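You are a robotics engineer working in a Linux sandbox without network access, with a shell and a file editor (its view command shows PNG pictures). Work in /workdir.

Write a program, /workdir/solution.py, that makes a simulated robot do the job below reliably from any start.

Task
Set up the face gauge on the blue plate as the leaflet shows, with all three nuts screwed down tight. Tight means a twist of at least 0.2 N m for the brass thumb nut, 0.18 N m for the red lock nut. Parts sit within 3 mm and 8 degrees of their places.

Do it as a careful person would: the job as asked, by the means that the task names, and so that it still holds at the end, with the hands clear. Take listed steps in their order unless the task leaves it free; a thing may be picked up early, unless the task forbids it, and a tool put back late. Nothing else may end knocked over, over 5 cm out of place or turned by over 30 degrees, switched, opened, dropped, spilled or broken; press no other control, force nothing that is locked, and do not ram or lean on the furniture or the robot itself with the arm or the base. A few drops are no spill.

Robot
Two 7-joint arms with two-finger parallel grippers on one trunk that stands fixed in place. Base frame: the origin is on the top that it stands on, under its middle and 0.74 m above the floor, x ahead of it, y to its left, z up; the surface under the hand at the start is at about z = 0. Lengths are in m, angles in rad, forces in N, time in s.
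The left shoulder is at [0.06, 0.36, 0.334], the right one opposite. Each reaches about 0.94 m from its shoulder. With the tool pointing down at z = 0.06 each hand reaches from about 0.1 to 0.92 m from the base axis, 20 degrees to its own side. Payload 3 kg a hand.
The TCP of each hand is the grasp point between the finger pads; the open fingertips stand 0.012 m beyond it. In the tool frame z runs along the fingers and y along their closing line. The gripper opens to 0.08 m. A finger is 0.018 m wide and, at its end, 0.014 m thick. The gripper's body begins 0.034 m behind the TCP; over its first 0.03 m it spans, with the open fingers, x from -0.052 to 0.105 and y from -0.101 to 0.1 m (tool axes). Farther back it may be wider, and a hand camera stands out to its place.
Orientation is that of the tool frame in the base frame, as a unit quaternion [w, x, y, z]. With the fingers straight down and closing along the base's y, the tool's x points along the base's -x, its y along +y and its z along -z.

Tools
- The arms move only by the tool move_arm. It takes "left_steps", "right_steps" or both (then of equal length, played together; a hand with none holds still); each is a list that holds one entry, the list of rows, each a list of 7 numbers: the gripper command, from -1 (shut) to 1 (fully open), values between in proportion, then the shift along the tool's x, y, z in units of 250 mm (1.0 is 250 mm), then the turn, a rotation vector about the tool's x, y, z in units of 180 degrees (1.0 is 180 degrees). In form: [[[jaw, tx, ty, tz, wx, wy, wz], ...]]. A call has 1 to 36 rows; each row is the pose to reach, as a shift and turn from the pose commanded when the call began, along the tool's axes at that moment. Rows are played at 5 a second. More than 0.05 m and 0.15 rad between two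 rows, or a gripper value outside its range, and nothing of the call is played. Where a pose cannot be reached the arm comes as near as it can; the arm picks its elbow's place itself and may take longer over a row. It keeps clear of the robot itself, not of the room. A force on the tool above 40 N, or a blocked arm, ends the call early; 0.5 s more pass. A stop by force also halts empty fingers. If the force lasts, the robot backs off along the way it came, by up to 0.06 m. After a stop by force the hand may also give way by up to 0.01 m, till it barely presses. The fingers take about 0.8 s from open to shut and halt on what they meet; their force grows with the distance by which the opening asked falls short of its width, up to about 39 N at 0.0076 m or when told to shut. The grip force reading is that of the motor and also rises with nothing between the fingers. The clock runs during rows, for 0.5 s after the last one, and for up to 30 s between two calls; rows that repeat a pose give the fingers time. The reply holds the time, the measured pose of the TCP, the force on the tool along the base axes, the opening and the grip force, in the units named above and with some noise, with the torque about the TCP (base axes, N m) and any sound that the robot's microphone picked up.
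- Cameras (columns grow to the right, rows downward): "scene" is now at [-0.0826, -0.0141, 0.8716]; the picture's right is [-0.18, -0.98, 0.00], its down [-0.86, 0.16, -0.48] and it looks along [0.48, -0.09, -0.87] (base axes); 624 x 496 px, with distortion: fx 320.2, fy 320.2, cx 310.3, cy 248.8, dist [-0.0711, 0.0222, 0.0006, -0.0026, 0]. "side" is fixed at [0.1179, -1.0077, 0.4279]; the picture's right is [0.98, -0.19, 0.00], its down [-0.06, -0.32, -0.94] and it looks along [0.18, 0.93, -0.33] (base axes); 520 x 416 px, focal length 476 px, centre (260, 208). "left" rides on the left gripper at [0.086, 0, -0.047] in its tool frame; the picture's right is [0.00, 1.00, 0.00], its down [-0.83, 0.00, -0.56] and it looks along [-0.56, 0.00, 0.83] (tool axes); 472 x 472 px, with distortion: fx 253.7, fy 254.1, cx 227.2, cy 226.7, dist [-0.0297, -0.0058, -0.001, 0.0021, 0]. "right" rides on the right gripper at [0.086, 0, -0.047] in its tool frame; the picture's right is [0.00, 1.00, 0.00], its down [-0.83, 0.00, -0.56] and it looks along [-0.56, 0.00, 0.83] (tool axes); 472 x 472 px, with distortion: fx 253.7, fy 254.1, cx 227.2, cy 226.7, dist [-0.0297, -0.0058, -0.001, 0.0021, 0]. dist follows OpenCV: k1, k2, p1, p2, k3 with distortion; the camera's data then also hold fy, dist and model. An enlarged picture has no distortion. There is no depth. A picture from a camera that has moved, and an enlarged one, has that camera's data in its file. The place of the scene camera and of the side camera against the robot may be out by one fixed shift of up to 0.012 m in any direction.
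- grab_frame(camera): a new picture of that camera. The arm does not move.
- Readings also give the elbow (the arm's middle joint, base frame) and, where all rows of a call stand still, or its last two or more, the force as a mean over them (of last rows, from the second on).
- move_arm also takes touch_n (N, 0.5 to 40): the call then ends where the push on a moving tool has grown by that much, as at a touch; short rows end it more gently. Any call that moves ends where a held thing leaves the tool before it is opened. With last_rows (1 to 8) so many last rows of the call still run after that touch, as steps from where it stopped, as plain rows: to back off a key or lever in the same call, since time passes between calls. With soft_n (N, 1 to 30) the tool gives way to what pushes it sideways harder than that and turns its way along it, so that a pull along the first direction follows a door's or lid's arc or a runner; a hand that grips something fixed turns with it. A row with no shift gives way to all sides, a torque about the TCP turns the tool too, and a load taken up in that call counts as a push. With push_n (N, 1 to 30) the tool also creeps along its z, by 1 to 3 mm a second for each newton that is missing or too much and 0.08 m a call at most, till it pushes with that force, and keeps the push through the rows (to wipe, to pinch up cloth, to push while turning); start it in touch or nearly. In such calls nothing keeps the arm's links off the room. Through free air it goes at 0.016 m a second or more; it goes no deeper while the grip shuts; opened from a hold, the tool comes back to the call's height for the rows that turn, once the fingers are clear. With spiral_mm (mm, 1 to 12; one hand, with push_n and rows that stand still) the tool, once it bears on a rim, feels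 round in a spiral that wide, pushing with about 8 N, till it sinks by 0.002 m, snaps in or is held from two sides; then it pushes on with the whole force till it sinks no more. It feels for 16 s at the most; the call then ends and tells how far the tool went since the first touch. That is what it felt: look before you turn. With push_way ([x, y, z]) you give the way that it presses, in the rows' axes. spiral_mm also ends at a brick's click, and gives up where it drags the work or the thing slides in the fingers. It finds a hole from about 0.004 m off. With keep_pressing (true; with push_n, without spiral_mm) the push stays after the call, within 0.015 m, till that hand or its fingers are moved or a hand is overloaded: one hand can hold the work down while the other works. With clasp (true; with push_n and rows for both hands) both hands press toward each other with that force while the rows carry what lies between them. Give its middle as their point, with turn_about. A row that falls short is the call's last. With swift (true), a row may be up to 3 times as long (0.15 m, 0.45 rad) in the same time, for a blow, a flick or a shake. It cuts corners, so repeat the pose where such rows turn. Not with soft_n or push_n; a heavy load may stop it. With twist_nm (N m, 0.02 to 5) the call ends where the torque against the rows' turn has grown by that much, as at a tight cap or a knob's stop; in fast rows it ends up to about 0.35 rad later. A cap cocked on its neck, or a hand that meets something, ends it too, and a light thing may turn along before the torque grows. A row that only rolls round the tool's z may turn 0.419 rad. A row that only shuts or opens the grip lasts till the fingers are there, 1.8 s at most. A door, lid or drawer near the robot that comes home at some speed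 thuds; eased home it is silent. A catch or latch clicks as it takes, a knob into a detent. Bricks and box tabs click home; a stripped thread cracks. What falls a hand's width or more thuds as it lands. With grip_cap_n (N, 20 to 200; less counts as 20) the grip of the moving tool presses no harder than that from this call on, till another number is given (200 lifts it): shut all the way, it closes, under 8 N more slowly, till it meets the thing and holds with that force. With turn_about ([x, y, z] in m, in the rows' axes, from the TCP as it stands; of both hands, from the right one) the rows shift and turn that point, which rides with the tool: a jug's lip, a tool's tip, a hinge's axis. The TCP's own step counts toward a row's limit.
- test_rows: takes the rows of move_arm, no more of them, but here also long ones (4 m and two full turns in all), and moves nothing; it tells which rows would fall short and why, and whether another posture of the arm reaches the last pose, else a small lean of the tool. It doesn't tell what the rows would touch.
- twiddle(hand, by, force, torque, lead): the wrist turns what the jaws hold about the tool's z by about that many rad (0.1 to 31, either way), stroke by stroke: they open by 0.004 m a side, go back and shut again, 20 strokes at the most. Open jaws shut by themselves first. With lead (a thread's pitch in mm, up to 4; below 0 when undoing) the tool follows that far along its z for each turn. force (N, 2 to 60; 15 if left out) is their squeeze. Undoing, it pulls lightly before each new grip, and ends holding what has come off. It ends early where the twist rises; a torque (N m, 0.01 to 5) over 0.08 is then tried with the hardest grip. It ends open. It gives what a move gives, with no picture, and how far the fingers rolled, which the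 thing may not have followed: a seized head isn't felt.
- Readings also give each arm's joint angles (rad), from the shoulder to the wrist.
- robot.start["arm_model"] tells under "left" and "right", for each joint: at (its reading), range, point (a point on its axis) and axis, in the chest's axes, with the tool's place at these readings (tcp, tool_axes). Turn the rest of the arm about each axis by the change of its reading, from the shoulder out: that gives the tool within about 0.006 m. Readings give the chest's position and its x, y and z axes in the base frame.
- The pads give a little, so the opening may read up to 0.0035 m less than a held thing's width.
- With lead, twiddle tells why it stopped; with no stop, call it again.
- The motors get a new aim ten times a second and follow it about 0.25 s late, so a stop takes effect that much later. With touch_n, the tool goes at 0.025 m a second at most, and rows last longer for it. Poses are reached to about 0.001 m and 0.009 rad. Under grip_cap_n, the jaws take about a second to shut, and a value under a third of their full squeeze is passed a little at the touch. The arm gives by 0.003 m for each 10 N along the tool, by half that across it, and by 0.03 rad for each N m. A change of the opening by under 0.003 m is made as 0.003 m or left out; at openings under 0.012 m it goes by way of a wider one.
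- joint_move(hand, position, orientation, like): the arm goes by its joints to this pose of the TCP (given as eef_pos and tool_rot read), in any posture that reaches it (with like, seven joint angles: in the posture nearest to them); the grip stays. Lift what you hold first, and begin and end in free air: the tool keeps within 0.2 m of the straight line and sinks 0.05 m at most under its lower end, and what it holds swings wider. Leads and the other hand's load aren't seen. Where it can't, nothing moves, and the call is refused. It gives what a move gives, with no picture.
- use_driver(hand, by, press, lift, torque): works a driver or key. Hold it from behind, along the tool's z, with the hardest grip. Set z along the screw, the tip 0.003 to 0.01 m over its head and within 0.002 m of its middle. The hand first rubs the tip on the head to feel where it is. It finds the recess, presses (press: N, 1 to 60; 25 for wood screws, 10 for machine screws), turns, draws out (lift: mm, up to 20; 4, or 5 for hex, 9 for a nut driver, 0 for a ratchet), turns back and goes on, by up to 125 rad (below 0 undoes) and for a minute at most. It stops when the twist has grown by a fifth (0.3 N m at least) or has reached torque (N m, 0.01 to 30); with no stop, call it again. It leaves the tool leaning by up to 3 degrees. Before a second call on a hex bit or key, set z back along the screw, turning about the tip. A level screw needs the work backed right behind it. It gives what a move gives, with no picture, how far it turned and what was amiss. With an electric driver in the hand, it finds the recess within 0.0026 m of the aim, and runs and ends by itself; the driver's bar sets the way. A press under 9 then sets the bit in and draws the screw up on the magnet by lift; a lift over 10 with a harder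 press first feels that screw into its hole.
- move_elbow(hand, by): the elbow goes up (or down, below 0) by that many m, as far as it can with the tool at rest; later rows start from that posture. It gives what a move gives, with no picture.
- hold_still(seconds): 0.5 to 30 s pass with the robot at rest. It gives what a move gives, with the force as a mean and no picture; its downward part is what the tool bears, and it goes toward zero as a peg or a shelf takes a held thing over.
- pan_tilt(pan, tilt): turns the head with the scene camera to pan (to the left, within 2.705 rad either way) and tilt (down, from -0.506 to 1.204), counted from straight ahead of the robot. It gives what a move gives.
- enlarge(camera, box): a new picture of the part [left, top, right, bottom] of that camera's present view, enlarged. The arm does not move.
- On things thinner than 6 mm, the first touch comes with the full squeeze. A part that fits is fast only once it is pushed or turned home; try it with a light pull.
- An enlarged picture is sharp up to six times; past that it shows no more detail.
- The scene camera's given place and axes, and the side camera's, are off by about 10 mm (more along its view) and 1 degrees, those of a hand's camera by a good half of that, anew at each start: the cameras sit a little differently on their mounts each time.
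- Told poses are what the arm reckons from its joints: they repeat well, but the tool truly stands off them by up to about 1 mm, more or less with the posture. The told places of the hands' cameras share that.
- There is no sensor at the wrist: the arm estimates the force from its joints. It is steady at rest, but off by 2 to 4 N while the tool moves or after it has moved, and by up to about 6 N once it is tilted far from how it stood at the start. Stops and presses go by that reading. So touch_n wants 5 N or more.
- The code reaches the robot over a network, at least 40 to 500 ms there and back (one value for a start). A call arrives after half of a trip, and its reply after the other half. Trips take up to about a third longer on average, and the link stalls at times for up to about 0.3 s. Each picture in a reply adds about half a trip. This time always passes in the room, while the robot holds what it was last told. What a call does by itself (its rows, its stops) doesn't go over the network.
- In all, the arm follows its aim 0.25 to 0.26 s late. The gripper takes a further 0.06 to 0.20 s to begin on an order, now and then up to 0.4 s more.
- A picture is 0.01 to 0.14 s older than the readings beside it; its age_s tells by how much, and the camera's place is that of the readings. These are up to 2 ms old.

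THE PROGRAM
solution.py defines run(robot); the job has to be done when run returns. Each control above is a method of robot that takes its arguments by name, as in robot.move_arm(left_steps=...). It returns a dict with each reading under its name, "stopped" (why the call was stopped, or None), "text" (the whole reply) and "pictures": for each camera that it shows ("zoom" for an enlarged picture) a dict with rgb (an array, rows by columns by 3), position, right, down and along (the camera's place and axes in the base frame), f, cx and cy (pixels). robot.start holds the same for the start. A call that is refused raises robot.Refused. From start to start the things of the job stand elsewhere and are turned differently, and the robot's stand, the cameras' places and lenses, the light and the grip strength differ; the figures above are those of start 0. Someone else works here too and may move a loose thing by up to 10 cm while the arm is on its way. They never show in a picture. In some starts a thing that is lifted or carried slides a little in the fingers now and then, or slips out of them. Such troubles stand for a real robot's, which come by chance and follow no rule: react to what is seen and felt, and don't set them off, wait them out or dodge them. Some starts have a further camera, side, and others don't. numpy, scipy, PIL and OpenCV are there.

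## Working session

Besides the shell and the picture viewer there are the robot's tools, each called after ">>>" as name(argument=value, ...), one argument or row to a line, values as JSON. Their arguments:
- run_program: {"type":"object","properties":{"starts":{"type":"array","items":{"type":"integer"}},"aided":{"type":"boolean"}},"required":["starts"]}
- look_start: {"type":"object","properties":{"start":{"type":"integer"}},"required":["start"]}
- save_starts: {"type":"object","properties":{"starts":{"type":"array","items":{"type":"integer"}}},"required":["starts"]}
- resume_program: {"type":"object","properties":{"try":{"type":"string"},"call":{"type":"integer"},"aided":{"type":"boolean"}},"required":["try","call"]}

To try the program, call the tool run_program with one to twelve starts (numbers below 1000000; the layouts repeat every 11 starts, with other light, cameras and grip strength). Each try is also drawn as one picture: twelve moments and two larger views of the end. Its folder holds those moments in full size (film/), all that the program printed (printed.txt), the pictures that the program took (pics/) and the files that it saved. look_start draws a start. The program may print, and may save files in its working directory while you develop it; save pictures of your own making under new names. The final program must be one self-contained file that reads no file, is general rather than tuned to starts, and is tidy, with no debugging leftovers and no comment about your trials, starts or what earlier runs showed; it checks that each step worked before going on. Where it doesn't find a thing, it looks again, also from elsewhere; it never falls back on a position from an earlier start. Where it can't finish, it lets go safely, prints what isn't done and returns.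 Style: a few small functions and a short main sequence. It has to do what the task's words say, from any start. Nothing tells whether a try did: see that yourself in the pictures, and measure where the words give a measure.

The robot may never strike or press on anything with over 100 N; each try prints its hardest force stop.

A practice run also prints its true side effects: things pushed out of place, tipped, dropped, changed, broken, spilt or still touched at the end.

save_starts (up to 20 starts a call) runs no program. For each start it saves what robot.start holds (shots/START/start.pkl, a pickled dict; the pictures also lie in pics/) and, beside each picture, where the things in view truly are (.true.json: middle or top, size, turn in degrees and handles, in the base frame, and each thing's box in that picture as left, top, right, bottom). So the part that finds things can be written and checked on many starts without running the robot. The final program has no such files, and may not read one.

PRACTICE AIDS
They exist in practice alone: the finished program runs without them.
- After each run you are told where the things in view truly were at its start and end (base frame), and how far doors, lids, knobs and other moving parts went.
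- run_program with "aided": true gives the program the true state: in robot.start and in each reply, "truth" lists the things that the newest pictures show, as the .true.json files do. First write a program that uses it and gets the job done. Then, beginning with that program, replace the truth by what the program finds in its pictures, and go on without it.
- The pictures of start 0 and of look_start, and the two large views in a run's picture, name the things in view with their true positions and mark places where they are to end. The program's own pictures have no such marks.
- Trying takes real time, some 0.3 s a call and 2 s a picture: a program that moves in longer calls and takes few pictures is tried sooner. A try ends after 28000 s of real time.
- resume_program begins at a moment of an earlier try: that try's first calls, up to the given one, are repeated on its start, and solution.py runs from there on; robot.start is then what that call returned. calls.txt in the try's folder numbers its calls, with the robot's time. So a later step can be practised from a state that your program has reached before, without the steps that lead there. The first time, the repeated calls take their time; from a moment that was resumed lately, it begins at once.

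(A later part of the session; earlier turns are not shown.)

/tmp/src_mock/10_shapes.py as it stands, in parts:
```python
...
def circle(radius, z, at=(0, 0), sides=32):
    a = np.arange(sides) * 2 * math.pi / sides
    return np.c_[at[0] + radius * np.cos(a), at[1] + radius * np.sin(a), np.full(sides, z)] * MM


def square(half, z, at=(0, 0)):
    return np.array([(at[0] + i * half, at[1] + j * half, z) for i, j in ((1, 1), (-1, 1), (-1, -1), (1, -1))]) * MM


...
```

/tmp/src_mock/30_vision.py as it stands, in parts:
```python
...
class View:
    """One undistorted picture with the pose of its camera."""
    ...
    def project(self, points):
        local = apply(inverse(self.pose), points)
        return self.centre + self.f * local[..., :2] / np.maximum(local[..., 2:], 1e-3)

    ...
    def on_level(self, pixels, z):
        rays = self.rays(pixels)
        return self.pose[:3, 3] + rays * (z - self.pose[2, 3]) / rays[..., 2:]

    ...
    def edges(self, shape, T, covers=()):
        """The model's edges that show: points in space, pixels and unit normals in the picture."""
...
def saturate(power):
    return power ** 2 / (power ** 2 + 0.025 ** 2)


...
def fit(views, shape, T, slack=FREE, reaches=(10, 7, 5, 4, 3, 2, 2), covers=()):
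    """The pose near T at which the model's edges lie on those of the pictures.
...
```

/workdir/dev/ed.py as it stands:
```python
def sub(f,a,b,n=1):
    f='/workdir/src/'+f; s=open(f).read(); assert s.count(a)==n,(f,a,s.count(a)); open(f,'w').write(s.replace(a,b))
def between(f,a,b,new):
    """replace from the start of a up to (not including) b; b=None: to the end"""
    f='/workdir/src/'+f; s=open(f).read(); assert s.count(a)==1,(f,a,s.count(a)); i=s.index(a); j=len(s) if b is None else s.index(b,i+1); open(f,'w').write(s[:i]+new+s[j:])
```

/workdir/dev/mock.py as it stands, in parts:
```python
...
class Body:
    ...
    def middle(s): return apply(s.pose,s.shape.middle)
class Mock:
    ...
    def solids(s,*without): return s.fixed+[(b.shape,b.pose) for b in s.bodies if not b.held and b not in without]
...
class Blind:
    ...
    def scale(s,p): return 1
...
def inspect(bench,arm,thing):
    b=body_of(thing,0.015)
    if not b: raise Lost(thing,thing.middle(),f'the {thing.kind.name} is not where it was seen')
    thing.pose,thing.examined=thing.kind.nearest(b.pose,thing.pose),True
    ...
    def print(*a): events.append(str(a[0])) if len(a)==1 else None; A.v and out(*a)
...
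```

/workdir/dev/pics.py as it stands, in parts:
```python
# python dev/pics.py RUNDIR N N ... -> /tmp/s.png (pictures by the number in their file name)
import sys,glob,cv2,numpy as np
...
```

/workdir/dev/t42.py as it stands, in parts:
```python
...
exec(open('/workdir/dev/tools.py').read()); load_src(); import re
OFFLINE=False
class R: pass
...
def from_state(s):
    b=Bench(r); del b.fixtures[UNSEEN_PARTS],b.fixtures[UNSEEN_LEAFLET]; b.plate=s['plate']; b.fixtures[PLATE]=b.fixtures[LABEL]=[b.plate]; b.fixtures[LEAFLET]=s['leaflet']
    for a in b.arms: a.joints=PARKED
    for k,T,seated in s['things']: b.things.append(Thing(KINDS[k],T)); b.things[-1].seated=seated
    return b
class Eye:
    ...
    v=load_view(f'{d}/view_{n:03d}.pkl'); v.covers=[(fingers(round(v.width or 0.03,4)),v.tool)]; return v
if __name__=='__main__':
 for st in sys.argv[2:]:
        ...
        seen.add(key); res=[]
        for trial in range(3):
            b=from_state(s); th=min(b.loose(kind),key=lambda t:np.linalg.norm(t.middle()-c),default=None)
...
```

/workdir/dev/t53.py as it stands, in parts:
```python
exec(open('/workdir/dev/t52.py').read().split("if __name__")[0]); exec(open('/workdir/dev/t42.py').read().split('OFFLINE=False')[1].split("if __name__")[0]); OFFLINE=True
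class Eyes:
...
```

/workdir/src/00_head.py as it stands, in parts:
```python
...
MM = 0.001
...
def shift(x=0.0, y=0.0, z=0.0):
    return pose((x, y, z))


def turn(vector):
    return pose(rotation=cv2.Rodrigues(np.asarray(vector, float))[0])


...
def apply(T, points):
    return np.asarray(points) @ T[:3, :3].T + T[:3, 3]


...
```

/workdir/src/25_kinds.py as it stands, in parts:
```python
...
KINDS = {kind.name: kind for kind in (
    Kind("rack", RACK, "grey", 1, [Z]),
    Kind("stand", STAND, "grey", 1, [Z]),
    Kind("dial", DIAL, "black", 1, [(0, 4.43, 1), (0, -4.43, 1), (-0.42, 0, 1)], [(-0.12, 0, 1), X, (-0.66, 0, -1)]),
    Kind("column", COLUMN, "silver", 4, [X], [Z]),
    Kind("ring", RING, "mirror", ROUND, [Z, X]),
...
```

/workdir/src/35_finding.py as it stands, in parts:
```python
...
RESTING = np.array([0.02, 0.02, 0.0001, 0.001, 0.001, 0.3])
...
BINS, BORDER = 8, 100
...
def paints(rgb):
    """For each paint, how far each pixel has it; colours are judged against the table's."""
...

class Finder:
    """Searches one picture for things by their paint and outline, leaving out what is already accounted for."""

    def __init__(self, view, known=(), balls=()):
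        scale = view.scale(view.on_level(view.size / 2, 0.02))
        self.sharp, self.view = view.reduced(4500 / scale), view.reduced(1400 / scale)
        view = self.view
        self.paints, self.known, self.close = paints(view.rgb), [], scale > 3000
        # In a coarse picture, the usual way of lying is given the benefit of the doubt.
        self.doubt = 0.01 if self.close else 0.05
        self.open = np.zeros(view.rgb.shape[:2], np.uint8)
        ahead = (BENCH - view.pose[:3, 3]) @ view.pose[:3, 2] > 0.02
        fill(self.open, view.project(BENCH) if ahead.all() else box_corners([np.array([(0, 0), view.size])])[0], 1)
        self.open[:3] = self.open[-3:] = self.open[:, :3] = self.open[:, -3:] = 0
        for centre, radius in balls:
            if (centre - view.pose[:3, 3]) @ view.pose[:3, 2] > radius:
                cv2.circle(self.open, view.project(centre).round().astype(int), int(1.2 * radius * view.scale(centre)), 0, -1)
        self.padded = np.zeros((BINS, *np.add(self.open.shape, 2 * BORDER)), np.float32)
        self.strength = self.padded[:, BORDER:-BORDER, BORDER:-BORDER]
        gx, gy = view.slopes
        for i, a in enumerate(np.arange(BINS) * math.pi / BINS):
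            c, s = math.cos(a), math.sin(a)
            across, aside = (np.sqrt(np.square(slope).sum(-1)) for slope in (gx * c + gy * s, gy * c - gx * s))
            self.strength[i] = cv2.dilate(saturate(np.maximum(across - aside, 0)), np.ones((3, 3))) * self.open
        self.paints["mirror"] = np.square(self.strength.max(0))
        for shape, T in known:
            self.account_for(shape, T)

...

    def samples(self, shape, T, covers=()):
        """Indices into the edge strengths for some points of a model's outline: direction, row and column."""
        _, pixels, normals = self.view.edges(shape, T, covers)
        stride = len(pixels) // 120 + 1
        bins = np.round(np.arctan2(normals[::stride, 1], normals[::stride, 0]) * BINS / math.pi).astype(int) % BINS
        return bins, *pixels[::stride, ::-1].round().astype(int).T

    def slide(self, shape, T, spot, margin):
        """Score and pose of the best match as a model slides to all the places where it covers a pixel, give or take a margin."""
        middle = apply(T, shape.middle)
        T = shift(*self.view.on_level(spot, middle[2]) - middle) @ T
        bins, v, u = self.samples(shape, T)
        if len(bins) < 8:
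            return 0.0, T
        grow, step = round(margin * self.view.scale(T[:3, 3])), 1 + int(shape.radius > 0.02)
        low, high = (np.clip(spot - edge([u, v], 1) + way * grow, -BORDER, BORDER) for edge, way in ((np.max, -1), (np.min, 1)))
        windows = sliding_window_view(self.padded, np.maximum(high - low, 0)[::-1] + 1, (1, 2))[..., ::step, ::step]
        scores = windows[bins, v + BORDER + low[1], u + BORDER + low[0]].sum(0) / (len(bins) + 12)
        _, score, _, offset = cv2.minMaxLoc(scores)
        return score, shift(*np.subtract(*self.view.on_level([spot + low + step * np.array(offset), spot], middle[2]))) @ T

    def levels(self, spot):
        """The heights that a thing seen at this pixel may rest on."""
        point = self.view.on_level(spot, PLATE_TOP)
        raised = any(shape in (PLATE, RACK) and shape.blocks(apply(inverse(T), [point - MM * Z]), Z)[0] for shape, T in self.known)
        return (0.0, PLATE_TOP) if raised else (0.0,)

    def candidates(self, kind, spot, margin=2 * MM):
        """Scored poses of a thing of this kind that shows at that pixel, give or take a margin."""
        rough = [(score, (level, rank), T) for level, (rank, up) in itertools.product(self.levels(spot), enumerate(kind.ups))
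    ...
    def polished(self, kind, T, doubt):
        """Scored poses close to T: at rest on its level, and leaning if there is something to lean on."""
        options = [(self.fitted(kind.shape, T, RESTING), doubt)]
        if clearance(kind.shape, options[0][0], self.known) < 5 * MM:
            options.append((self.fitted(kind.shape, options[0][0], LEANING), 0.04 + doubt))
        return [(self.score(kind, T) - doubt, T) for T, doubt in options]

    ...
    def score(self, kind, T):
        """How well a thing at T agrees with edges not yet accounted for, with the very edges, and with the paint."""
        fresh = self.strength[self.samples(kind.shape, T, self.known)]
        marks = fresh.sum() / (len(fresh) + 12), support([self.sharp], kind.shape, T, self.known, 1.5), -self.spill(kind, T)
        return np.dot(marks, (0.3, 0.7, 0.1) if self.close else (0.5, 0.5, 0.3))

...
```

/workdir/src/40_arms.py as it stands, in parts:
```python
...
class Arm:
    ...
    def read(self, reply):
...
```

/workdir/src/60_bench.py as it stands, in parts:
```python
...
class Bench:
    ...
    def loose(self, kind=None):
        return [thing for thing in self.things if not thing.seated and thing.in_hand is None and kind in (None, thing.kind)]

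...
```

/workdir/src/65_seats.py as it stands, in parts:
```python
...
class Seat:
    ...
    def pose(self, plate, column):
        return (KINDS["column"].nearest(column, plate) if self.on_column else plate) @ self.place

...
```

```bash
cd /workdir; export OMP_NUM_THREADS=1; sed -n 140,225p src/35_finding.py; cat > dev/t74.py <<'EOF'
exec(open('/workdir/dev/t42.py').read().split("if __name__")[0]); import json
s=pickle.load(open('runs/033_start4007/state_109.pkl','rb'))
def pic(run,n,mount):
    f=glob.glob(f'{run}/pics/{n:03d}_*.png')[0]; p=json.load(open(f[:-3]+'json')); p['rgb']=cv2.imread(f)[...,::-1].copy()
    v=View('hand',p,mount); return v
LOG=[]; log=lambda *a:LOG.append(a)
ims=[]
for n in [int(a) for a in sys.argv[1:]]:
  for mi in (0,1):
    v=pic('runs/032_start4007',n,s['mounts'][mi]); b=from_state(s); th=b.loose(KINDS['button'])[0]
    before=th.middle()
    try: inspect(b,Eye(v),th)
    except Lost: pass
    print(n,mi,before.round(4),th.middle().round(4),th.pose[:3,2].round(2),LOG[-1][3])
    im=v.rgb.copy()
    for px in v.edges(th.shape,th.pose)[1].round().astype(int): cv2.circle(im,px,1,(255,0,0),-1)
    cv2.putText(im,f'{n} m{mi}',(5,20),0,0.7,(255,255,0),2); ims.append(im)
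cv2.imwrite('/tmp/s.png',np.vstack([np.hstack(ims[i:i+2]) for i in range(0,len(ims),2)])[...,::-1])
EOF
python dev/t74.py 142 173 203
```

```text
    def fitted(self, shape, T, slack):
        T = fit([self.view], shape, T, slack, (5, 4, 3, 3, 2, 2), self.known)
        if not self.close:
            return fit([self.sharp], shape, T, slack, (4, 3, 2, 2), self.known) if self.sharp.f > self.view.f else T
        fits = [fit([self.sharp], shape, pose(step) @ T, slack, (6, 4, 3, 2, 2), self.known) for step in (0 * Z, *circle(2, 0, sides=4))]
        return max(fits, key=lambda T: support([self.sharp], shape, T, self.known, 1.5))

    def score(self, kind, T):
        """How well a thing at T agrees with edges not yet accounted for, with the very edges, and with the paint."""
        fresh = self.strength[self.samples(kind.shape, T, self.known)]
        marks = fresh.sum() / (len(fresh) + 12), support([self.sharp], kind.shape, T, self.known, 1.5), -self.spill(kind, T)
        return np.dot(marks, (0.3, 0.7, 0.1) if self.close else (0.5, 0.5, 0.3))

    def spill(self, kind, T):
        """The share of a thing's paint, in and round its outline, that lies outside of it."""
        outlines = [self.view.project(apply(T, corners)) for corners in kind.shape.solids]
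        low = np.clip(np.vstack(outlines).min(0).astype(int) - 10, 0, self.view.size - 1)
        high = np.clip(np.vstack(outlines).max(0).astype(int) + 10, low + 1, self.view.size)
        window = np.s_[low[1]:high[1], low[0]:high[0]]
        paint, mask = self.paints[kind.paint][window], np.zeros(self.open[window].shape, np.uint8)
        for outline in outlines:
            fill(mask, outline - low, 1)
        inner, outer = (cv2.dilate(mask, np.ones((size, size))) for size in (3, 15))
        return 1 - (paint * inner).sum() / ((paint * (inner | outer & self.open[window])).sum() + 1)

    def best(self, kind, T):
        """Score and pose of the best match close to T."""
        return max(self.polished(kind, T, 0), key=lambda option: option[0])

    def options(self, kind, count):
        """Scored poses of things of a kind, from spot after spot till so many good ones have turned up."""
        options, good = [], []
        for spot in itertools.islice(self.spots(kind), 4 if kind.paint == "grey" else 16 + 4 * count):
            for score, T in self.candidates(kind, spot):
                middle = apply(T, kind.shape.middle)
                options += [(score, kind, T)] * on_bench(middle)
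                if score > 0.65 and all(np.linalg.norm(middle - other) > kind.shape.radius for other in good):
                    good.append(middle)
            if len(good) >= count:
                break
        return options

    def find(self, wanted, least):
        """Things as (kind, pose), up to the wanted number of each kind; where kinds compete for a spot, the best match has it."""
        options = [option for kind, count in wanted.items() for option in self.options(kind, count) if option[0] > least]
        found = []
        for _, kind, T in sorted(options, key=lambda option: -option[0]):
            if sum(kind is other for other, _ in found) < wanted[kind] and self.has_room(kind, T) and self.score(kind, T) > least:
                found.append((kind, T))
                self.account_for(kind.shape, T)
                log("found", kind.name, _, apply(T, kind.shape.middle), "up", T[2, :3].round(2))  # DEBUG
        return found


def find_plate(view):
    """The plate's pose from its blue top and its holes, or None."""
    count, labels, stats, _ = cv2.connectedComponentsWithStats((paints(view.rgb)["blue"] > 0.5).astype(np.uint8))
    if count < 2:
        return None
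    points = view.on_level(np.argwhere(labels == 1 + stats[1:, cv2.CC_STAT_AREA].argmax())[::7, ::-1], PLATE_TOP)
    middle, _, yaw = cv2.minAreaRect(points[:, :2].astype(np.float32))
    guesses = [shift(*middle, PLATE_TOP) @ turn((yaw + 90 * i) * DEG * Z) @ shift(x=-PLATE.middle[0]) for i in range(4)]
    score, T = max((sight_plate(view, guess) for guess in guesses), key=lambda entry: entry[0])
    log("plate", score, T[:3, 3])  # DEBUG
    return T if score > 0.4 else None


def find_leaflet(view):
    """The leaflet's pose: where its pale face best stands out from the table."""
    pale = cv2.blur(paints(view.rgb)["cool"], (9, 9))
    edge = np.linspace(-0.2, 0.2, 21)
    inner = np.array([(0.005, y, 0.01) for y in edge] + [(0.5 * z, y, z) for y in (-0.2, 0.2) for z in (0.02, 0.04, 0.06, 0.08)])
    outer = np.array([(-0.012, y, 0) for y in edge] + [(0.5 * z, y, z) for y in (-0.225, 0.225) for z in (0.02, 0.04, 0.06, 0.08)])
    places = np.array(list(itertools.product(np.arange(0.35, 0.66, 0.006), np.arange(-0.4, 0.4, 0.01), [0])))
    best = []
    for yaw in np.arange(-30, 31, 1.5) * DEG:
        pixels = view.project(places[:, None] + apply(turn(yaw * Z), np.vstack([inner, outer]))).astype(np.float32)
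        seen = cv2.remap(pale, pixels[..., 0], pixels[..., 1], cv2.INTER_NEAREST)
        scores = seen[:, :len(inner)].mean(1) - seen[:, len(inner):].mean(1)
        best.append((scores.max(), shift(*places[scores.argmax()]) @ turn(yaw * Z)))
    score, T = max(best, key=lambda entry: entry[0])
    log("leaflet", score, T[:3, 3], heading(T) / DEG)  # DEBUG
    return fit([view], LEAFLET, T, RESTING) if score > 0.3 else NoneTraceback (most recent call last):
  File "/workdir/dev/t74.py", line 12, in <module>
    try: inspect(b,Eye(v),th)
         ~~~~~~~^^^^^^^^^^^^^
  File "src", line 1773, in inspect
AttributeError: 'View' object has no attribute 'number'
```

View /tmp/s.png

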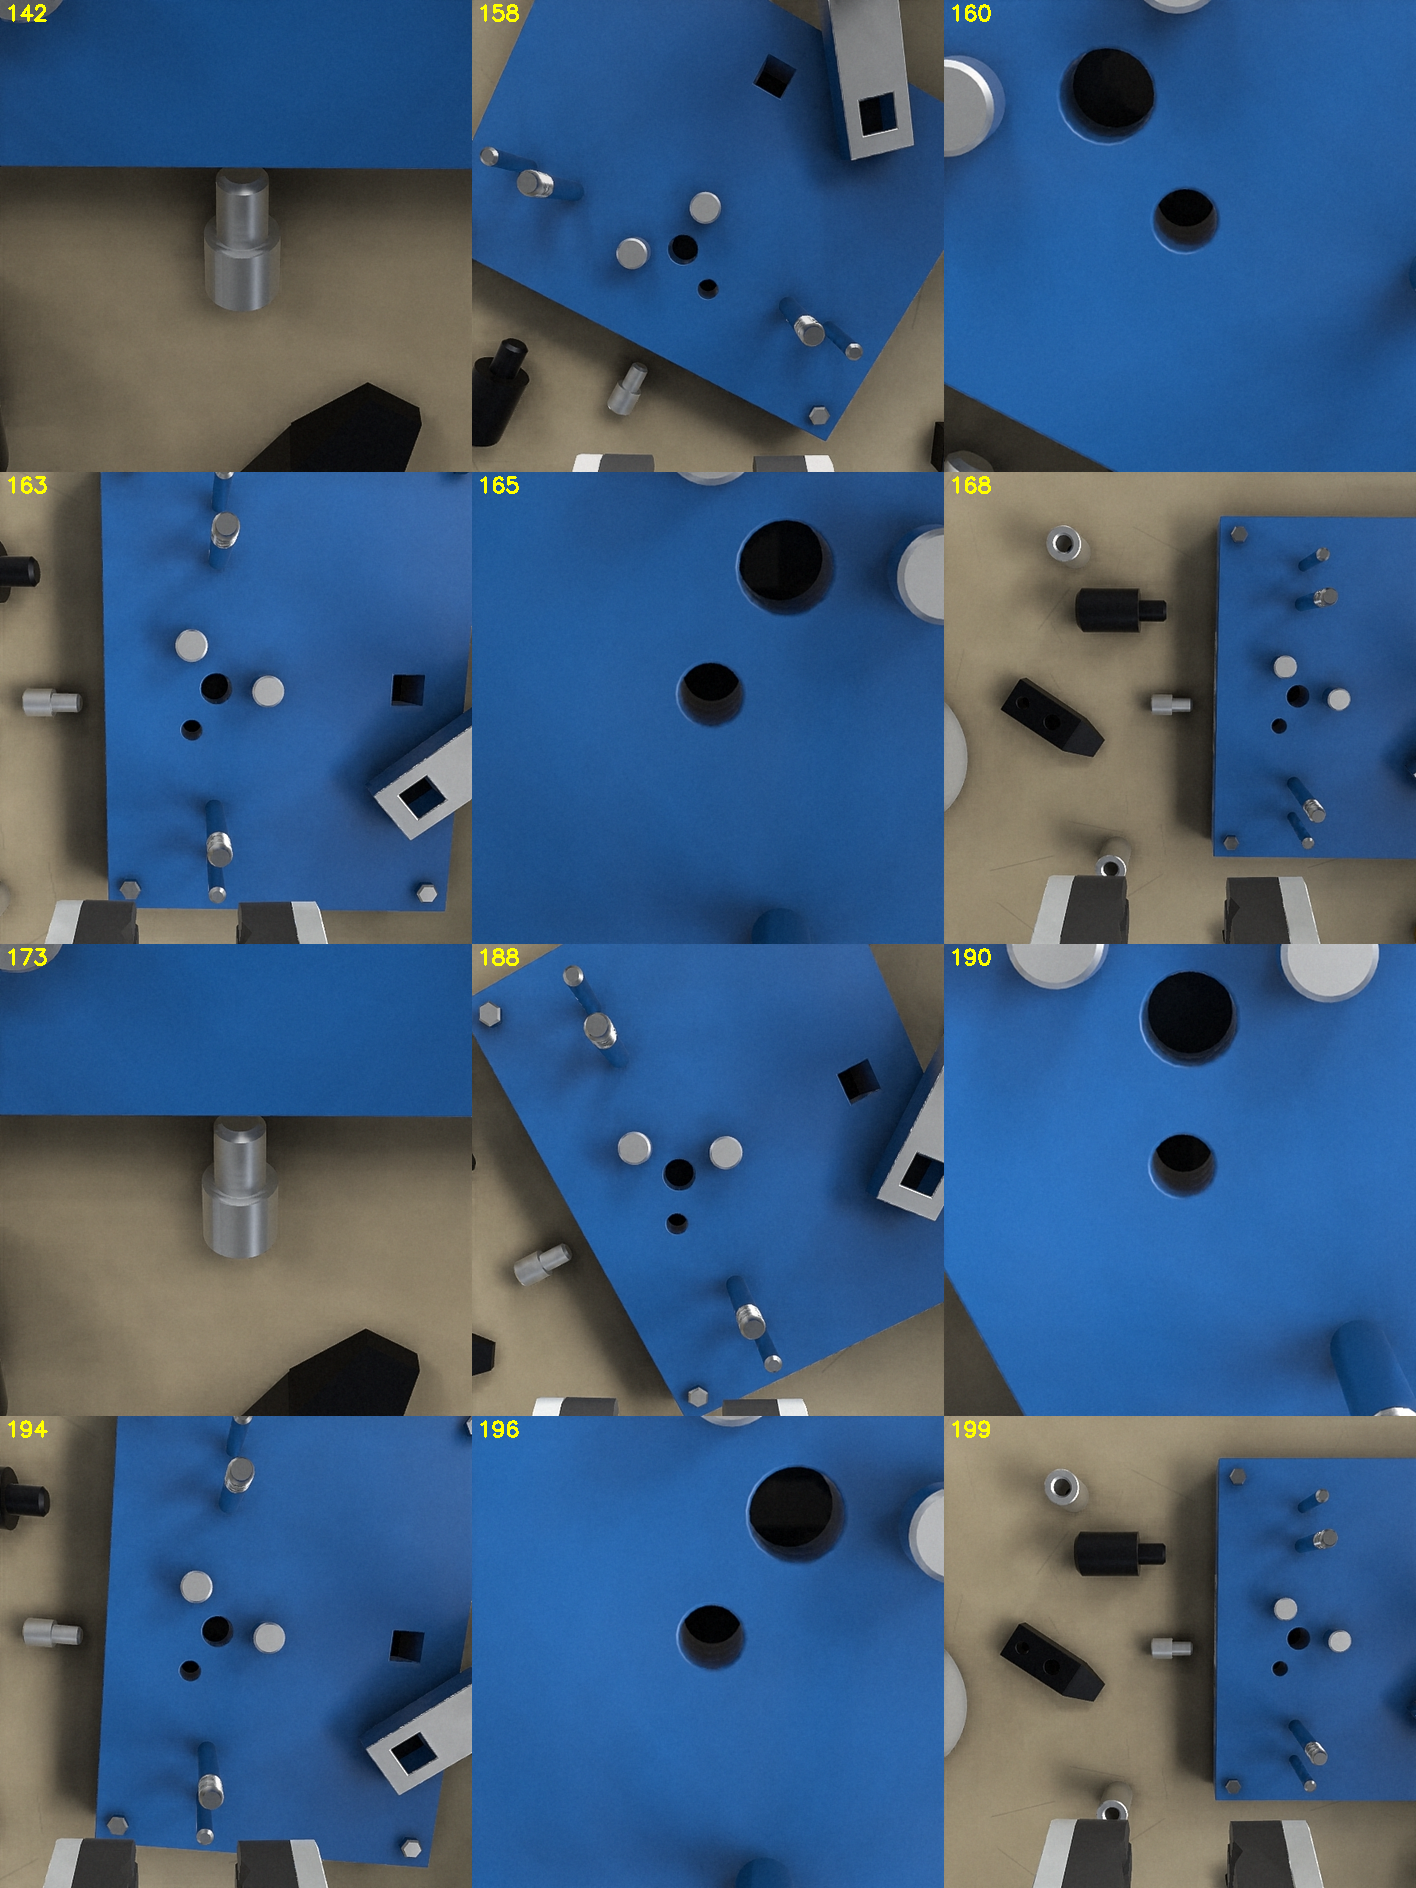

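```bash
cd /workdir; export OMP_NUM_THREADS=1; sed -i "s/v=View('hand',p,mount); return v/v=View('hand',p,mount); v.number=n; return v/; s/for mi in (0,1):/for mi in (0,):/; s/np.vstack(\[np.hstack(ims\[i:i+2\]) for i in range(0,len(ims),2)\])/np.hstack(ims)/" dev/t74.py; python dev/t74.py 142 173 203 && echo ok; grep -E "inspect 18|inspect 17|inspect 16" runs/033_start4007/log.txt | cut -c1-220
```

```text
142 0 [0.1751 0.0321 0.006 ] [0.1751 0.0321 0.006 ] [-1.   -0.01 -0.  ] [0.34, 0.42, 0.27, 0.34, 0.31, 0.41]
173 0 [0.1751 0.0321 0.006 ] [0.1745 0.0308 0.006 ] [-1.  0. -0.] [0.37, 0.37, 0.28, 0.32, 0.33, 0.56]
203 0 [0.1751 0.0321 0.006 ] [0.1751 0.0321 0.006 ] [-1.   -0.01 -0.  ] [0.37, 0.41, 0.37, 0.3, 0.4]
ok
[ 362| 92] inspect 18 button [0.57, 0.41, 0.3, 0.31, 0.56] [-0.0, -0.3, 0.0] [1.0, -0.0, -0.0]
```

View /tmp/s.png

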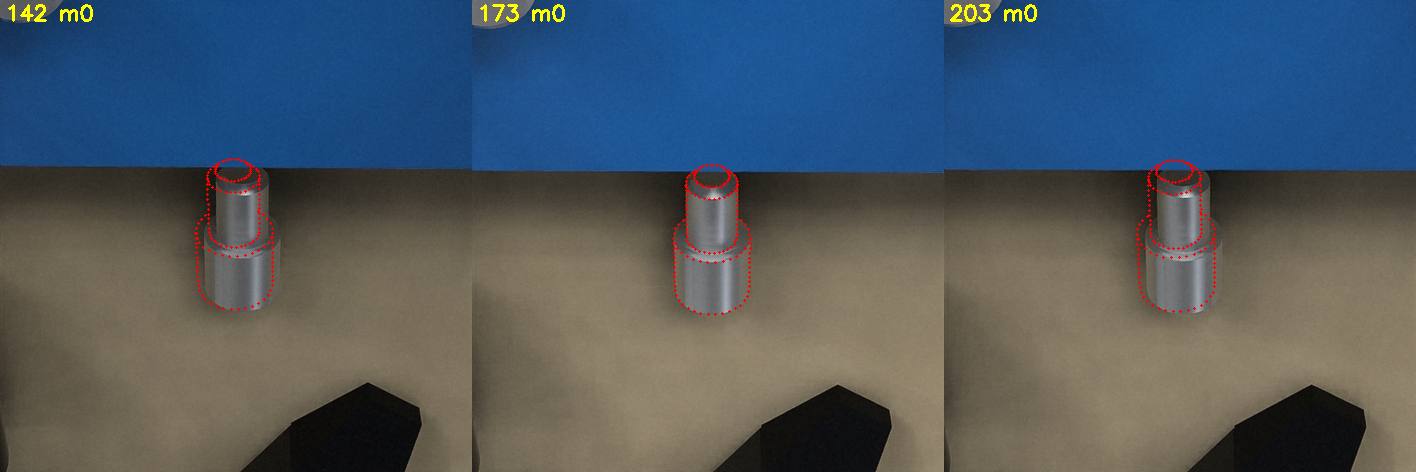

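```bash
cd /workdir; export OMP_NUM_THREADS=1; cat > dev/t75.py <<'EOF'
exec(open('/workdir/dev/t74.py').read().split("ims=[]")[0])
for n in (142,173,203):
    v=pic('runs/032_start4007',n,s['mounts'][0]); b=from_state(s); th=b.loose(KINDS['button'])[0]
    f=Finder(v,b.solids(th)); mid=lambda T:(apply(T,th.shape.middle)/MM).round(1)
    print(n,'scale',f.sharp.scale(th.middle()),f.view.scale(th.middle()))
    T=fit([f.view],th.shape,th.pose,RESTING,(5,4,3,3,2,2),f.known); print(' coarse',mid(T),T[:3,2].round(2))
    for sc,T in f.polished(th.kind,th.pose,0)+f.candidates(th.kind,f.view.project(th.middle()).astype(int),0.012): print('  opt',round(sc,2),mid(T),T[:3,2].round(2))
    for step in (0*Z,*circle(1.2,0,sides=6),*circle(2.5,0,sides=8)):
        T=fit([f.sharp],th.shape,pose(step)@th.pose,RESTING,(6,4,3,2,2),f.known); print('  ',(step/MM).round(1)[:2],round(f.score(th.kind,T),2),mid(T),T[:3,2].round(2))
EOF
python dev/t75.py
```

```text
142 scale 4051.421303384469 1260.442183275168
 coarse [174.3  32.2   6. ] [-0.99  0.14 -0.  ]
  opt 0.34 [174.6  32.3   6. ] [-0.99  0.15 -0.  ]
  opt 0.42 [180.5  30.7  12. ] [0. 0. 1.]
  opt 0.27 [169.3  32.9   6. ] [-0.98  0.18 -0.  ]
  opt 0.34 [174.2  32.7   6. ] [-0.97 -0.24 -0.  ]
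  opt 0.31 [173.  31.  12.] [ 0.  0. -1.]
   [0. 0.] 0.36 [174.7  31.4   6. ] [-1.   -0.07  0.  ]
   [1.2 0. ] 0.29 [175.8  32.4   6. ] [-1.   -0.05 -0.  ]
   [0.6 1. ] 0.32 [175.5  33.    6. ] [-1.    0.06 -0.  ]
   [-0.6  1. ] 0.34 [174.3  33.    6. ] [-1.    0.07 -0.  ]
   [-1.2  0. ] 0.32 [174.1  32.5   6. ] [-1.    0.01  0.  ]
   [-0.6 -1. ] 0.55 [174.6  30.9   6. ] [-1. -0. -0.]
   [ 0.6 -1. ] 0.55 [174.6  30.9   6. ] [-1. -0. -0.]
   [2.5 0. ] 0.29 [177.2  32.4   6. ] [-1.    0.02 -0.  ]
   [1.8 1.8] 0.26 [177.   33.7   6. ] [-1. -0.  0.]
   [0.  2.5] 0.29 [174.2  34.1   6. ] [-1.   -0.03 -0.  ]
   [-1.8  1.8] 0.29 [173.8  33.8   6. ] [-1.  0. -0.]
   [-2.5  0. ] 0.33 [173.3  32.5   6. ] [-1. -0. -0.]
   [-1.8 -1.8] 0.55 [174.6  30.9   6. ] [-1. -0. -0.]
   [-0.  -2.5] 0.38 [174.5  30.1   6. ] [-1.   -0.07 -0.  ]
   [ 1.8 -1.8] 0.39 [177.   30.9   6. ] [-1. -0.  0.]
173 scale 4042.901650622604 1257.7916246381433
 coarse [174.4  32.2   6. ] [-0.99  0.16 -0.  ]
  opt 0.37 [174.5  30.5   6. ] [-1.    0.05 -0.  ]
  opt 0.37 [180.1  30.7  12. ] [0. 0. 1.]
  opt 0.28 [172.7  32.3   6. ] [-0.99  0.14 -0.  ]
  opt 0.32 [173.9  32.7   6. ] [-0.97 -0.23 -0.  ]
  opt 0.33 [173.1  30.7  12. ] [ 0.  0. -1.]
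   [0. 0.] 0.32 [174.6  32.4   6. ] [-1.    0.04 -0.  ]
   [1.2 0. ] 0.31 [176.6  32.5   6. ] [-1.  0.  0.]
   [0.6 1. ] 0.3 [175.3  32.9   6. ] [-1.    0.06 -0.  ]
   [-0.6  1. ] 0.35 [174.2  33.    6. ] [-1.    0.06  0.  ]
   [-1.2  0. ] 0.34 [174.   32.5   6. ] [-1.  0. -0.]
   [-0.6 -1. ] 0.57 [174.5  30.8   6. ] [-1.  0. -0.]
   [ 0.6 -1. ] 0.57 [174.6  30.8   6. ] [-1.  0. -0.]
   [2.5 0. ] 0.3 [177.2  32.4   6. ] [-1.    0.02 -0.  ]
   [1.8 1.8] 0.29 [177.   33.6   6. ] [-1.  0.  0.]
   [0.  2.5] 0.23 [174.3  34.4   6. ] [-1.   -0.02 -0.  ]
   [-1.8  1.8] 0.3 [173.7  33.7   6. ] [-1. -0. -0.]
   [-2.5  0. ] 0.33 [173.2  32.4   6. ] [-1. -0. -0.]
   [-1.8 -1.8] 0.57 [174.5  30.8   6. ] [-1.  0. -0.]
   [-0.  -2.5] 0.53 [174.5  30.6   6. ] [-1.   -0.01 -0.  ]
   [ 1.8 -1.8] 0.4 [176.9  30.7   6. ] [-1.  0.  0.]
203 scale 4048.1426733170624 1259.4221650319748
 coarse [174.1  32.3   6. ] [-0.99  0.16 -0.  ]
  opt 0.37 [174.3  30.4   6. ] [-1.    0.07 -0.  ]
  opt 0.41 [180.3  30.8  12. ] [ 0. -0.  1.]
  opt 0.37 [172.9  31.    6. ] [-1.    0.02  0.  ]
  opt 0.3 [173.1  30.9  12. ] [-0.  0. -1.]
   [0. 0.] 0.31 [174.4  32.3   6. ] [-1.    0.04 -0.  ]
   [1.2 0. ] 0.3 [176.6  32.5   6. ] [-1.    0.01 -0.  ]
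   [0.6 1. ] 0.28 [175.6  32.9   6. ] [-1.    0.04 -0.  ]
   [-0.6  1. ] 0.34 [174.1  33.    6. ] [-1.    0.08  0.  ]
   [-1.2  0. ] 0.34 [173.9  32.5   6. ] [-1.   -0.01 -0.  ]
   [-0.6 -1. ] 0.55 [174.4  30.9   6. ] [-1.  0. -0.]
   [ 0.6 -1. ] 0.55 [174.4  30.9   6. ] [-1.  0. -0.]
   [2.5 0. ] 0.32 [177.   32.6   6. ] [-1. -0. -0.]
   [1.8 1.8] 0.27 [176.7  33.9   6. ] [-1.   -0.01  0.  ]
   [0.  2.5] 0.28 [174.3  34.2   6. ] [-1.   -0.03 -0.  ]
   [-1.8  1.8] 0.3 [173.6  34.    6. ] [-1.   -0.01 -0.  ]
   [-2.5  0. ] 0.34 [173.   32.6   6. ] [-1. -0. -0.]
   [-1.8 -1.8] 0.55 [174.4  30.9   6. ] [-1.  0. -0.]
   [-0.  -2.5] 0.38 [174.3  30.1   6. ] [-1.   -0.07 -0.  ]
   [ 1.8 -1.8] 0.4 [176.8  30.9   6. ] [-1.  0.  0.]
```

```bash
cd /workdir; export OMP_NUM_THREADS=1; ls runs | grep -E "^(023|026|028|033)" | tr '\n' ' '; grep -n "def yaws" -A8 src/25_kinds.py; (python dev/t42.py 28 221 222 229 230 > /tmp/old1.txt 2>&1 &) ; python dev/t42.py 28 223 220 236 238 > /tmp/old2.txt 2>&1; python dev/t42.py 33 4007 4008 >> /tmp/old2.txt 2>&1; sleep 20; cat /tmp/old1.txt /tmp/old2.txt | cut -c1-330
```

```text
023_start223 023_start225 023_start226 023_start227 026_start220 026_start223 026_start224 026_start228 028_start220 028_start221 028_start222 028_start223 028_start229 028_start230 028_start236 028_start238 033_start4007 033_start4008 21:    def yaws(self, up):
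22-        if self.order == ROUND and abs(up[2]) > 0.99:
23-            return [0.0]
24-        return np.linspace(0, 2 * math.pi, max(16, round(self.shape.radius * 900)), endpoint=False)
25-
26-
27-ROUND = 24
28-KINDS = {kind.name: kind for kind in (
29-    Kind("rack", RACK, "grey", 1, [Z]),
221 8bu69 13bu69 18bu66 23pi86 28ri70 33sl67 38sl63 43cl80 48cl85 49cl84 0.9s
222 8bu73 13bu70 18bu68 23pi83 28ri68 33sl83 38sl71 44cl84 49cl80 54br79 59br86 69di79(0.2) 76re76 0.5s
229 8bu71 13bu66 18bu68 23pi86 28ri73 33sl75 38sl70 43cl83 48cl82 53br79 58br81 68di77(0.2) 75re82 0.6s
230 8bu75 13bu69 18bu65 23pi77 28ri72 33sl79 38sl75 43cl76 48cl77 53br85 58br77 59br79 61br82 71di75(0.2) 78re79 0.5s
  DIFF 223 18 button [(0.58, [0.1743, 0.0325, 0.006], [-1.0, 0.0, 0.0]), (0.43, [0.1802, 0.0326, 0.012], [-0.0, 0.0, 1.0]), (0.43, [0.1802, 0.0326, 0.012], [-0.0, 0.0, 1.0])]
223 8bu69 13bu51 18bu57(0.0) 26pi75(0.0) 34ri68 43ri72 50sl77 55sl74 60cl84 65cl86 68cl82 73br81 78br82 89di77 96re82 98re82 0.7s
  DIFF 220 21 button [(0.45, [0.4281, 0.2387, 0.012], [0.0, -0.0, 1.0]), (0.63, [0.4311, 0.2405, 0.006], [0.87, 0.5, 0.0]), (0.63, [0.4311, 0.2405, 0.006], [0.87, 0.5, 0.0])]
220 8bu65 13bu65(0.0) 14bu70 21bu45 29pi78(0.6) 34ri75 39sl72 44sl74 50cl82 55cl80 61br78 66br78 76di82(0.2) 83re85 0.6s
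236 8bu64 13bu69 18bu63 23pi85 24pi84 29ri69 34sl79 39sl71 44cl88 49cl85 54br79 59br78 69di68(0.9) 76re82 77re82 79re80 0.5s
  DIFF 238 68 dial [(0.71, [0.3457, 0.1567, 0.0157], [0.51, 0.83, 0.23]), (0.37, [0.3382, 0.15, 0.0311], [-0.29, -0.26, 0.92]), (0.71, [0.3457, 0.1567, 0.0157], [0.51, 0.83, 0.23])]
238 8bu67 13bu68 18bu66 23pi85 28ri72 33sl70 38sl82 43cl84 48cl85 53br80 58br84 68di71(0.2) 75re83 0.5s
  DIFF 4007 18 button [(0.57, [0.1751, 0.0318, 0.006], [-1.0, 0.0, -0.0]), (0.37, [0.1692, 0.0305, 0.012], [0.0, 0.0, 1.0]), (0.32, [0.1713, 0.0361, 0.012], [0.0, 0.0, 1.0])]
4007 8bu69 13bu54 18bu56(-0.0) 26pi77(-0.0) 0.8s
  DIFF 4008 18 button [(0.66, [0.3399, 0.1089, 0.006], [0.01, 1.0, 0.0]), (0.42, [0.3404, 0.1053, 0.012], [0.0, -0.0, 1.0]), (0.65, [0.3399, 0.1089, 0.006], [0.01, 1.0, 0.0])]
4008 8bu61 13bu64 18bu66(0.0) 28pi83 0.6s
```

```bash
cd /workdir; export OMP_NUM_THREADS=1; python - <<'EOF'
exec(open('/workdir/dev/ed.py').read())
F='35_finding.py'
sub(F,'''class Finder:
    """Searches''','''def edge_strengths(view):
    """For each of some directions, how clearly an edge across it shows at each pixel; with an empty border all round."""
    strengths, (gx, gy) = [], view.slopes
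    for angle in np.arange(BINS) * math.pi / BINS:
        c, s = math.cos(angle), math.sin(angle)
        across, aside = (np.sqrt(np.square(slope).sum(-1)) for slope in (gx * c + gy * s, gy * c - gx * s))
        strengths.append(np.pad(cv2.dilate(saturate(np.maximum(across - aside, 0)), np.ones((3, 3))), BORDER))
    return np.array(strengths)


def edge_samples(view, shape, T, covers=()):
    """Indices into the edge strengths for some points of a model's outline: direction, row and column."""
    _, pixels, normals = view.edges(shape, T, covers)
    stride = len(pixels) // 120 + 1
    bins = np.round(np.arctan2(normals[::stride, 1], normals[::stride, 0]) * BINS / math.pi).astype(int) % BINS
    return bins, *pixels[::stride, ::-1].round().astype(int).T


def best_offset(strengths, samples, low, high, step=1):
    """Score and offset, in pixels from low to high, at which the samples of an outline lie on the clearest edges."""
    bins, v, u = samples
    windows = sliding_window_view(strengths, np.maximum(high - low, 0)[::-1] + 1, (1, 2))[..., ::step, ::step]
    _, score, _, offset = cv2.minMaxLoc(windows[bins, v + BORDER + low[1], u + BORDER + low[0]].sum(0) / (len(bins) + 12))
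    return score, low + step * np.array(offset)


class Finder:
    """Searches''')
between(F,'''        self.padded = np.zeros((BINS''','''        self.paints["mirror"]''','''        self.padded, self.fine = edge_strengths(view), edge_strengths(self.sharp) if self.close else None
        self.strength = self.padded[:, BORDER:-BORDER, BORDER:-BORDER]
        self.strength *= self.open
''')
between(F,'''    def samples(self''','''    def levels(self''','''    def slide(self, shape, T, spot, margin):
        """Score and pose of the best match as a model slides to all the places where it covers a pixel, give or take a margin."""
        middle = apply(T, shape.middle)
        T = shift(*self.view.on_level(spot, middle[2]) - middle) @ T
        _, v, u = samples = edge_samples(self.view, shape, T)
        if len(u) < 8:
            return 0.0, T
        grow = round(margin * self.view.scale(T[:3, 3]))
        low, high = (np.clip(spot - edge([u, v], 1) + way * grow, -BORDER, BORDER) for edge, way in ((np.max, -1), (np.min, 1)))
        score, offset = best_offset(self.padded, samples, low, high, 1 + int(shape.radius > 0.02))
        return score, shift(*np.subtract(*self.view.on_level([spot + offset, spot], middle[2]))) @ T

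    def snapped(self, shape, T):
        """Of all the poses that are a small level shift and turn away from T, the one whose outline lies on the clearest edges."""
        middle, reach, options = apply(T, shape.middle), np.array([16, 16]), []
        for yaw in np.linspace(-4 * MM, 4 * MM, 11) / shape.radius:
            turned = pose(middle) @ turn(yaw * Z) @ pose(-middle) @ T
            score, offset = best_offset(self.fine, edge_samples(self.sharp, shape, turned, self.known), -reach, reach)
            options.append((score, pose(self.sharp.on_level(self.sharp.project(middle) + offset, middle[2]) - middle) @ turned))
        return max(options, key=lambda option: option[0])[1]

''')
sub(F,'''        fits = [fit([self.sharp], shape, pose(step) @ T, slack, (6, 4, 3, 2, 2), self.known) for step in (0 * Z, *circle(2, 0, sides=4))]
''','''        fits = [fit([self.sharp], shape, pose(step) @ T, slack, (6, 4, 3, 2, 2), self.known) for step in (0 * Z, *circle(2, 0, sides=4))]
        fits.append(fit([self.sharp], shape, self.snapped(shape, T), slack, (3, 2, 2), self.known))
''')
sub(F,'self.strength[self.samples(kind.shape, T, self.known)]','self.strength[edge_samples(self.view, kind.shape, T, self.known)]')
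EOF
python dev/t74.py 142 173 203
(python dev/t42.py 28 221 222 229 230 > /tmp/new1.txt 2>&1 &) ; python dev/t42.py 28 223 220 236 238 > /tmp/new2.txt 2>&1; python dev/t42.py 33 4007 4008 >> /tmp/new2.txt 2>&1; sleep 20; cat /tmp/new1.txt /tmp/new2.txt | cut -c1-330
```

```text
142 0 [0.1751 0.0321 0.006 ] [0.1746 0.0309 0.006 ] [-1. -0. -0.] [0.55, 0.42, 0.54, 0.54, 0.34, 0.54]
173 0 [0.1751 0.0321 0.006 ] [0.1745 0.0308 0.006 ] [-1.  0. -0.] [0.57, 0.41, 0.56, 0.56, 0.33, 0.56]
203 0 [0.1751 0.0321 0.006 ] [0.1744 0.0309 0.006 ] [-1.  0. -0.] [0.55, 0.42, 0.54, 0.34, 0.54]
221 8bu69 13bu69 18bu66 23pi86 28ri70 33sl68 38sl63 43cl80 48cl85 49cl84 1.2s
222 8bu73 13bu70 18bu68 23pi83 28ri68 33sl83 38sl71 44cl84 49cl80 54br79 59br86 69di79(0.2) 76re76 0.7s
229 8bu71 13bu66 18bu68 23pi86 28ri73 33sl75 38sl70 43cl83 48cl82 53br79 58br81 68di77(0.2) 75re82 0.8s
230 8bu75 13bu69 18bu65 23pi77 28ri72 33sl79 38sl75 43cl76 48cl77 53br85 58br77 59br79 61br82 71di75(0.2) 78re80 0.8s
223 8bu69 13bu51 18bu57(0.0) 26pi75(0.0) 34ri68 43ri72 50sl77 55sl74 60cl84 65cl86 68cl82 73br81 78br82 89di77 96re82 98re82 0.8s
220 8bu64 13bu65(0.0) 14bu70 21bu64(0.0) 29pi78(0.6) 34ri75 39sl72 44sl74 50cl82 55cl80 61br78 66br78 76di82(0.2) 83re85 0.7s
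236 8bu64 13bu70 18bu63 23pi86 24pi87 29ri69 34sl79 39sl71 44cl88 49cl85 54br80 59br78 69di68(0.9) 76re82 77re82 79re80 0.7s
238 8bu67 13bu68 18bu66 23pi85 28ri72 33sl70 38sl82 43cl84 48cl85 53br80 58br84 68di71(0.2) 75re83 0.9s
4007 8bu69 13bu55 18bu56(-0.0) 26pi77(-0.0) 1.2s
  DIFF 4008 18 button [(0.66, [0.3399, 0.1089, 0.006], [0.01, 1.0, 0.0]), (0.44, [0.3406, 0.1052, 0.012], [0.0, -0.0, 1.0]), (0.65, [0.3399, 0.1089, 0.0061], [0.01, 1.0, 0.0])]
4008 8bu62 13bu64 18bu66(0.0) 28pi83 0.8s
```

```bash
cd /workdir; export OMP_NUM_THREADS=1; sed -i 's/for trial in range(3):/for trial in range(int(os.environ.get("TRIALS",3))):/; s/^OFFLINE=False/OFFLINE=False; import os/' dev/t42.py
sed -i 's/if bad: print(.*/if bad: print("  DIFF",st,m[1],kind.name,[(x[0],(x[1]*1000).round().tolist(),x[2].round(1).tolist()) for i,x in enumerate(res) if i==0 or np.linalg.norm(x[1]-res[0][1])>0.001 or abs(x[2]@res[0][2])<0.98])/' dev/t42.py
runall(){ (TRIALS=10 python dev/t42.py 28 221 222 229 230 236 238 > /tmp/a1.txt 2>&1; TRIALS=10 python dev/t42.py 26 220 224 228 >> /tmp/a1.txt 2>&1) & TRIALS=10 python dev/t42.py 28 223 220 > /tmp/a2.txt 2>&1; TRIALS=10 python dev/t42.py 33 4007 4008 >> /tmp/a2.txt 2>&1;  TRIALS=10 python dev/t42.py 23 223 225 226 227 >> /tmp/a2.txt 2>&1; wait; cat /tmp/a1.txt /tmp/a2.txt | grep -E "DIFF|Error" | cut -c1-300; tail -1 /tmp/a1.txt; }
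time runall
```

```text
Still running in the background as job /tmp/bash_jobs.1000/89e9a15d7b3a (pid 10790).
```

```bash
cat /tmp/a1.txt /tmp/a2.txt | cut -c1-300; uptime
```

```text
221 8bu69 13bu69 18bu66 23pi86 28ri70 33sl68 38sl63 43cl80 48cl85 49cl84 1.1s
222 8bu73 13bu70 18bu68 23pi83 28ri68 33sl83 38sl71 44cl84 49cl80 54br79 59br86 69di79(0.2) 76re76 0.7s
229 8bu71 13bu66 18bu68 23pi86 28ri73 33sl75 38sl70 43cl83 48cl82 53br79 58br81 68di77(0.2) 75re82 0.8s
230 8bu75 13bu69 18bu65 23pi77 28ri72 33sl79 38sl75 43cl76 48cl77 53br85 58br77 59br79 61br82 71di75(0.2) 78re80 0.8s
236 8bu64 13bu70 18bu63 23pi86 24pi87 29ri69 34sl79 39sl71 44cl88 49cl85 54br80 59br78 69di68(0.9) 76re82 77re82 79re80 0.7s
238 8bu67 13bu68 18bu66 23pi85 28ri72 33sl70 38sl82 43cl84 48cl85 53br80 58br84 68di71(0.2) 75re83 0.7s
223 8bu69 13bu51 18bu57(0.0) 26pi75(0.0) 34ri68 43ri72 50sl77 55sl74 60cl84 65cl86 68cl82 73br81 78br82 89di77 96re82 98re82 0.8s
  DIFF 220 21 button [(0.64, [431.0, 241.0, 6.0], [0.9, 0.5, 0.0]), (0.45, [428.0, 239.0, 12.0], [0.0, -0.0, 1.0])]
220 8bu64 13bu65(0.0) 14bu70 21bu64(0.0) 29pi78(0.6) 34ri75 39sl72 44sl74 50cl82 55cl80 61br78 66br78 76di82(0.2) 83re85 0.9s
4007 8bu69 13bu55 18bu56(-0.0) 26pi77(-0.0) 1.3s
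  DIFF 4008 18 button [(0.66, [340.0, 109.0, 6.0], [0.0, 1.0, 0.0]), (0.43, [341.0, 105.0, 12.0], [0.0, -0.0, 1.0]), (0.43, [341.0, 105.0, 12.0], [0.0, -0.0, 1.0]), (0.43, [341.0, 105.0, 12.0], [0.0, -0.0, 1.0]), (0.43, [341.0, 105.0, 12.0], [0.0, -0.0, 1.0]), (0.43, [341.0, 105.0, 12.0], [0.0, -0.0
4008 8bu62 13bu64 18bu66(0.0) 28pi83 0.7s
223 8bu70 13bu49 18bu56(0.0) 44pi76(0.0) 47sl74 0.7s
225 8bu67 13bu75 18bu68 23pi88 28ri80 33sl75 38sl72 43cl81 48cl85 53br81 58br81 68di73(0.9) 75re80 76re81 78re83 0.7s
226 8bu72 13bu63 18bu65 23pi85 25pi73(0.0) 33ri75 38sl64 40sl70 45sl73(0.0) 53cl75 58cl75 59cl79 61cl83 66br76 71br77 81di65 91re81 94re83 0.6s
  DIFF 227 73 dial [(0.71, [345.0, 156.0, 15.0], [0.5, 0.8, 0.2]), (0.41, [348.0, 152.0, 31.0], [0.1, 0.4, 0.9]), (0.46, [420.0, 236.0, 65.0], [-0.1, -0.1, 1.0]), (0.72, [346.0, 157.0, 16.0], [0.5, 0.8, 0.2])]
227 8bu71 15bu73 20bu69 25pi84 30ri75 33ri75 38sl71 43sl81 48cl83 53cl85 58br79 63br84 73di71(0.2) 80re83 0.8s
 12:08:48 up 15:26,  0 users,  load average: 1.00, 1.48, 1.65
```

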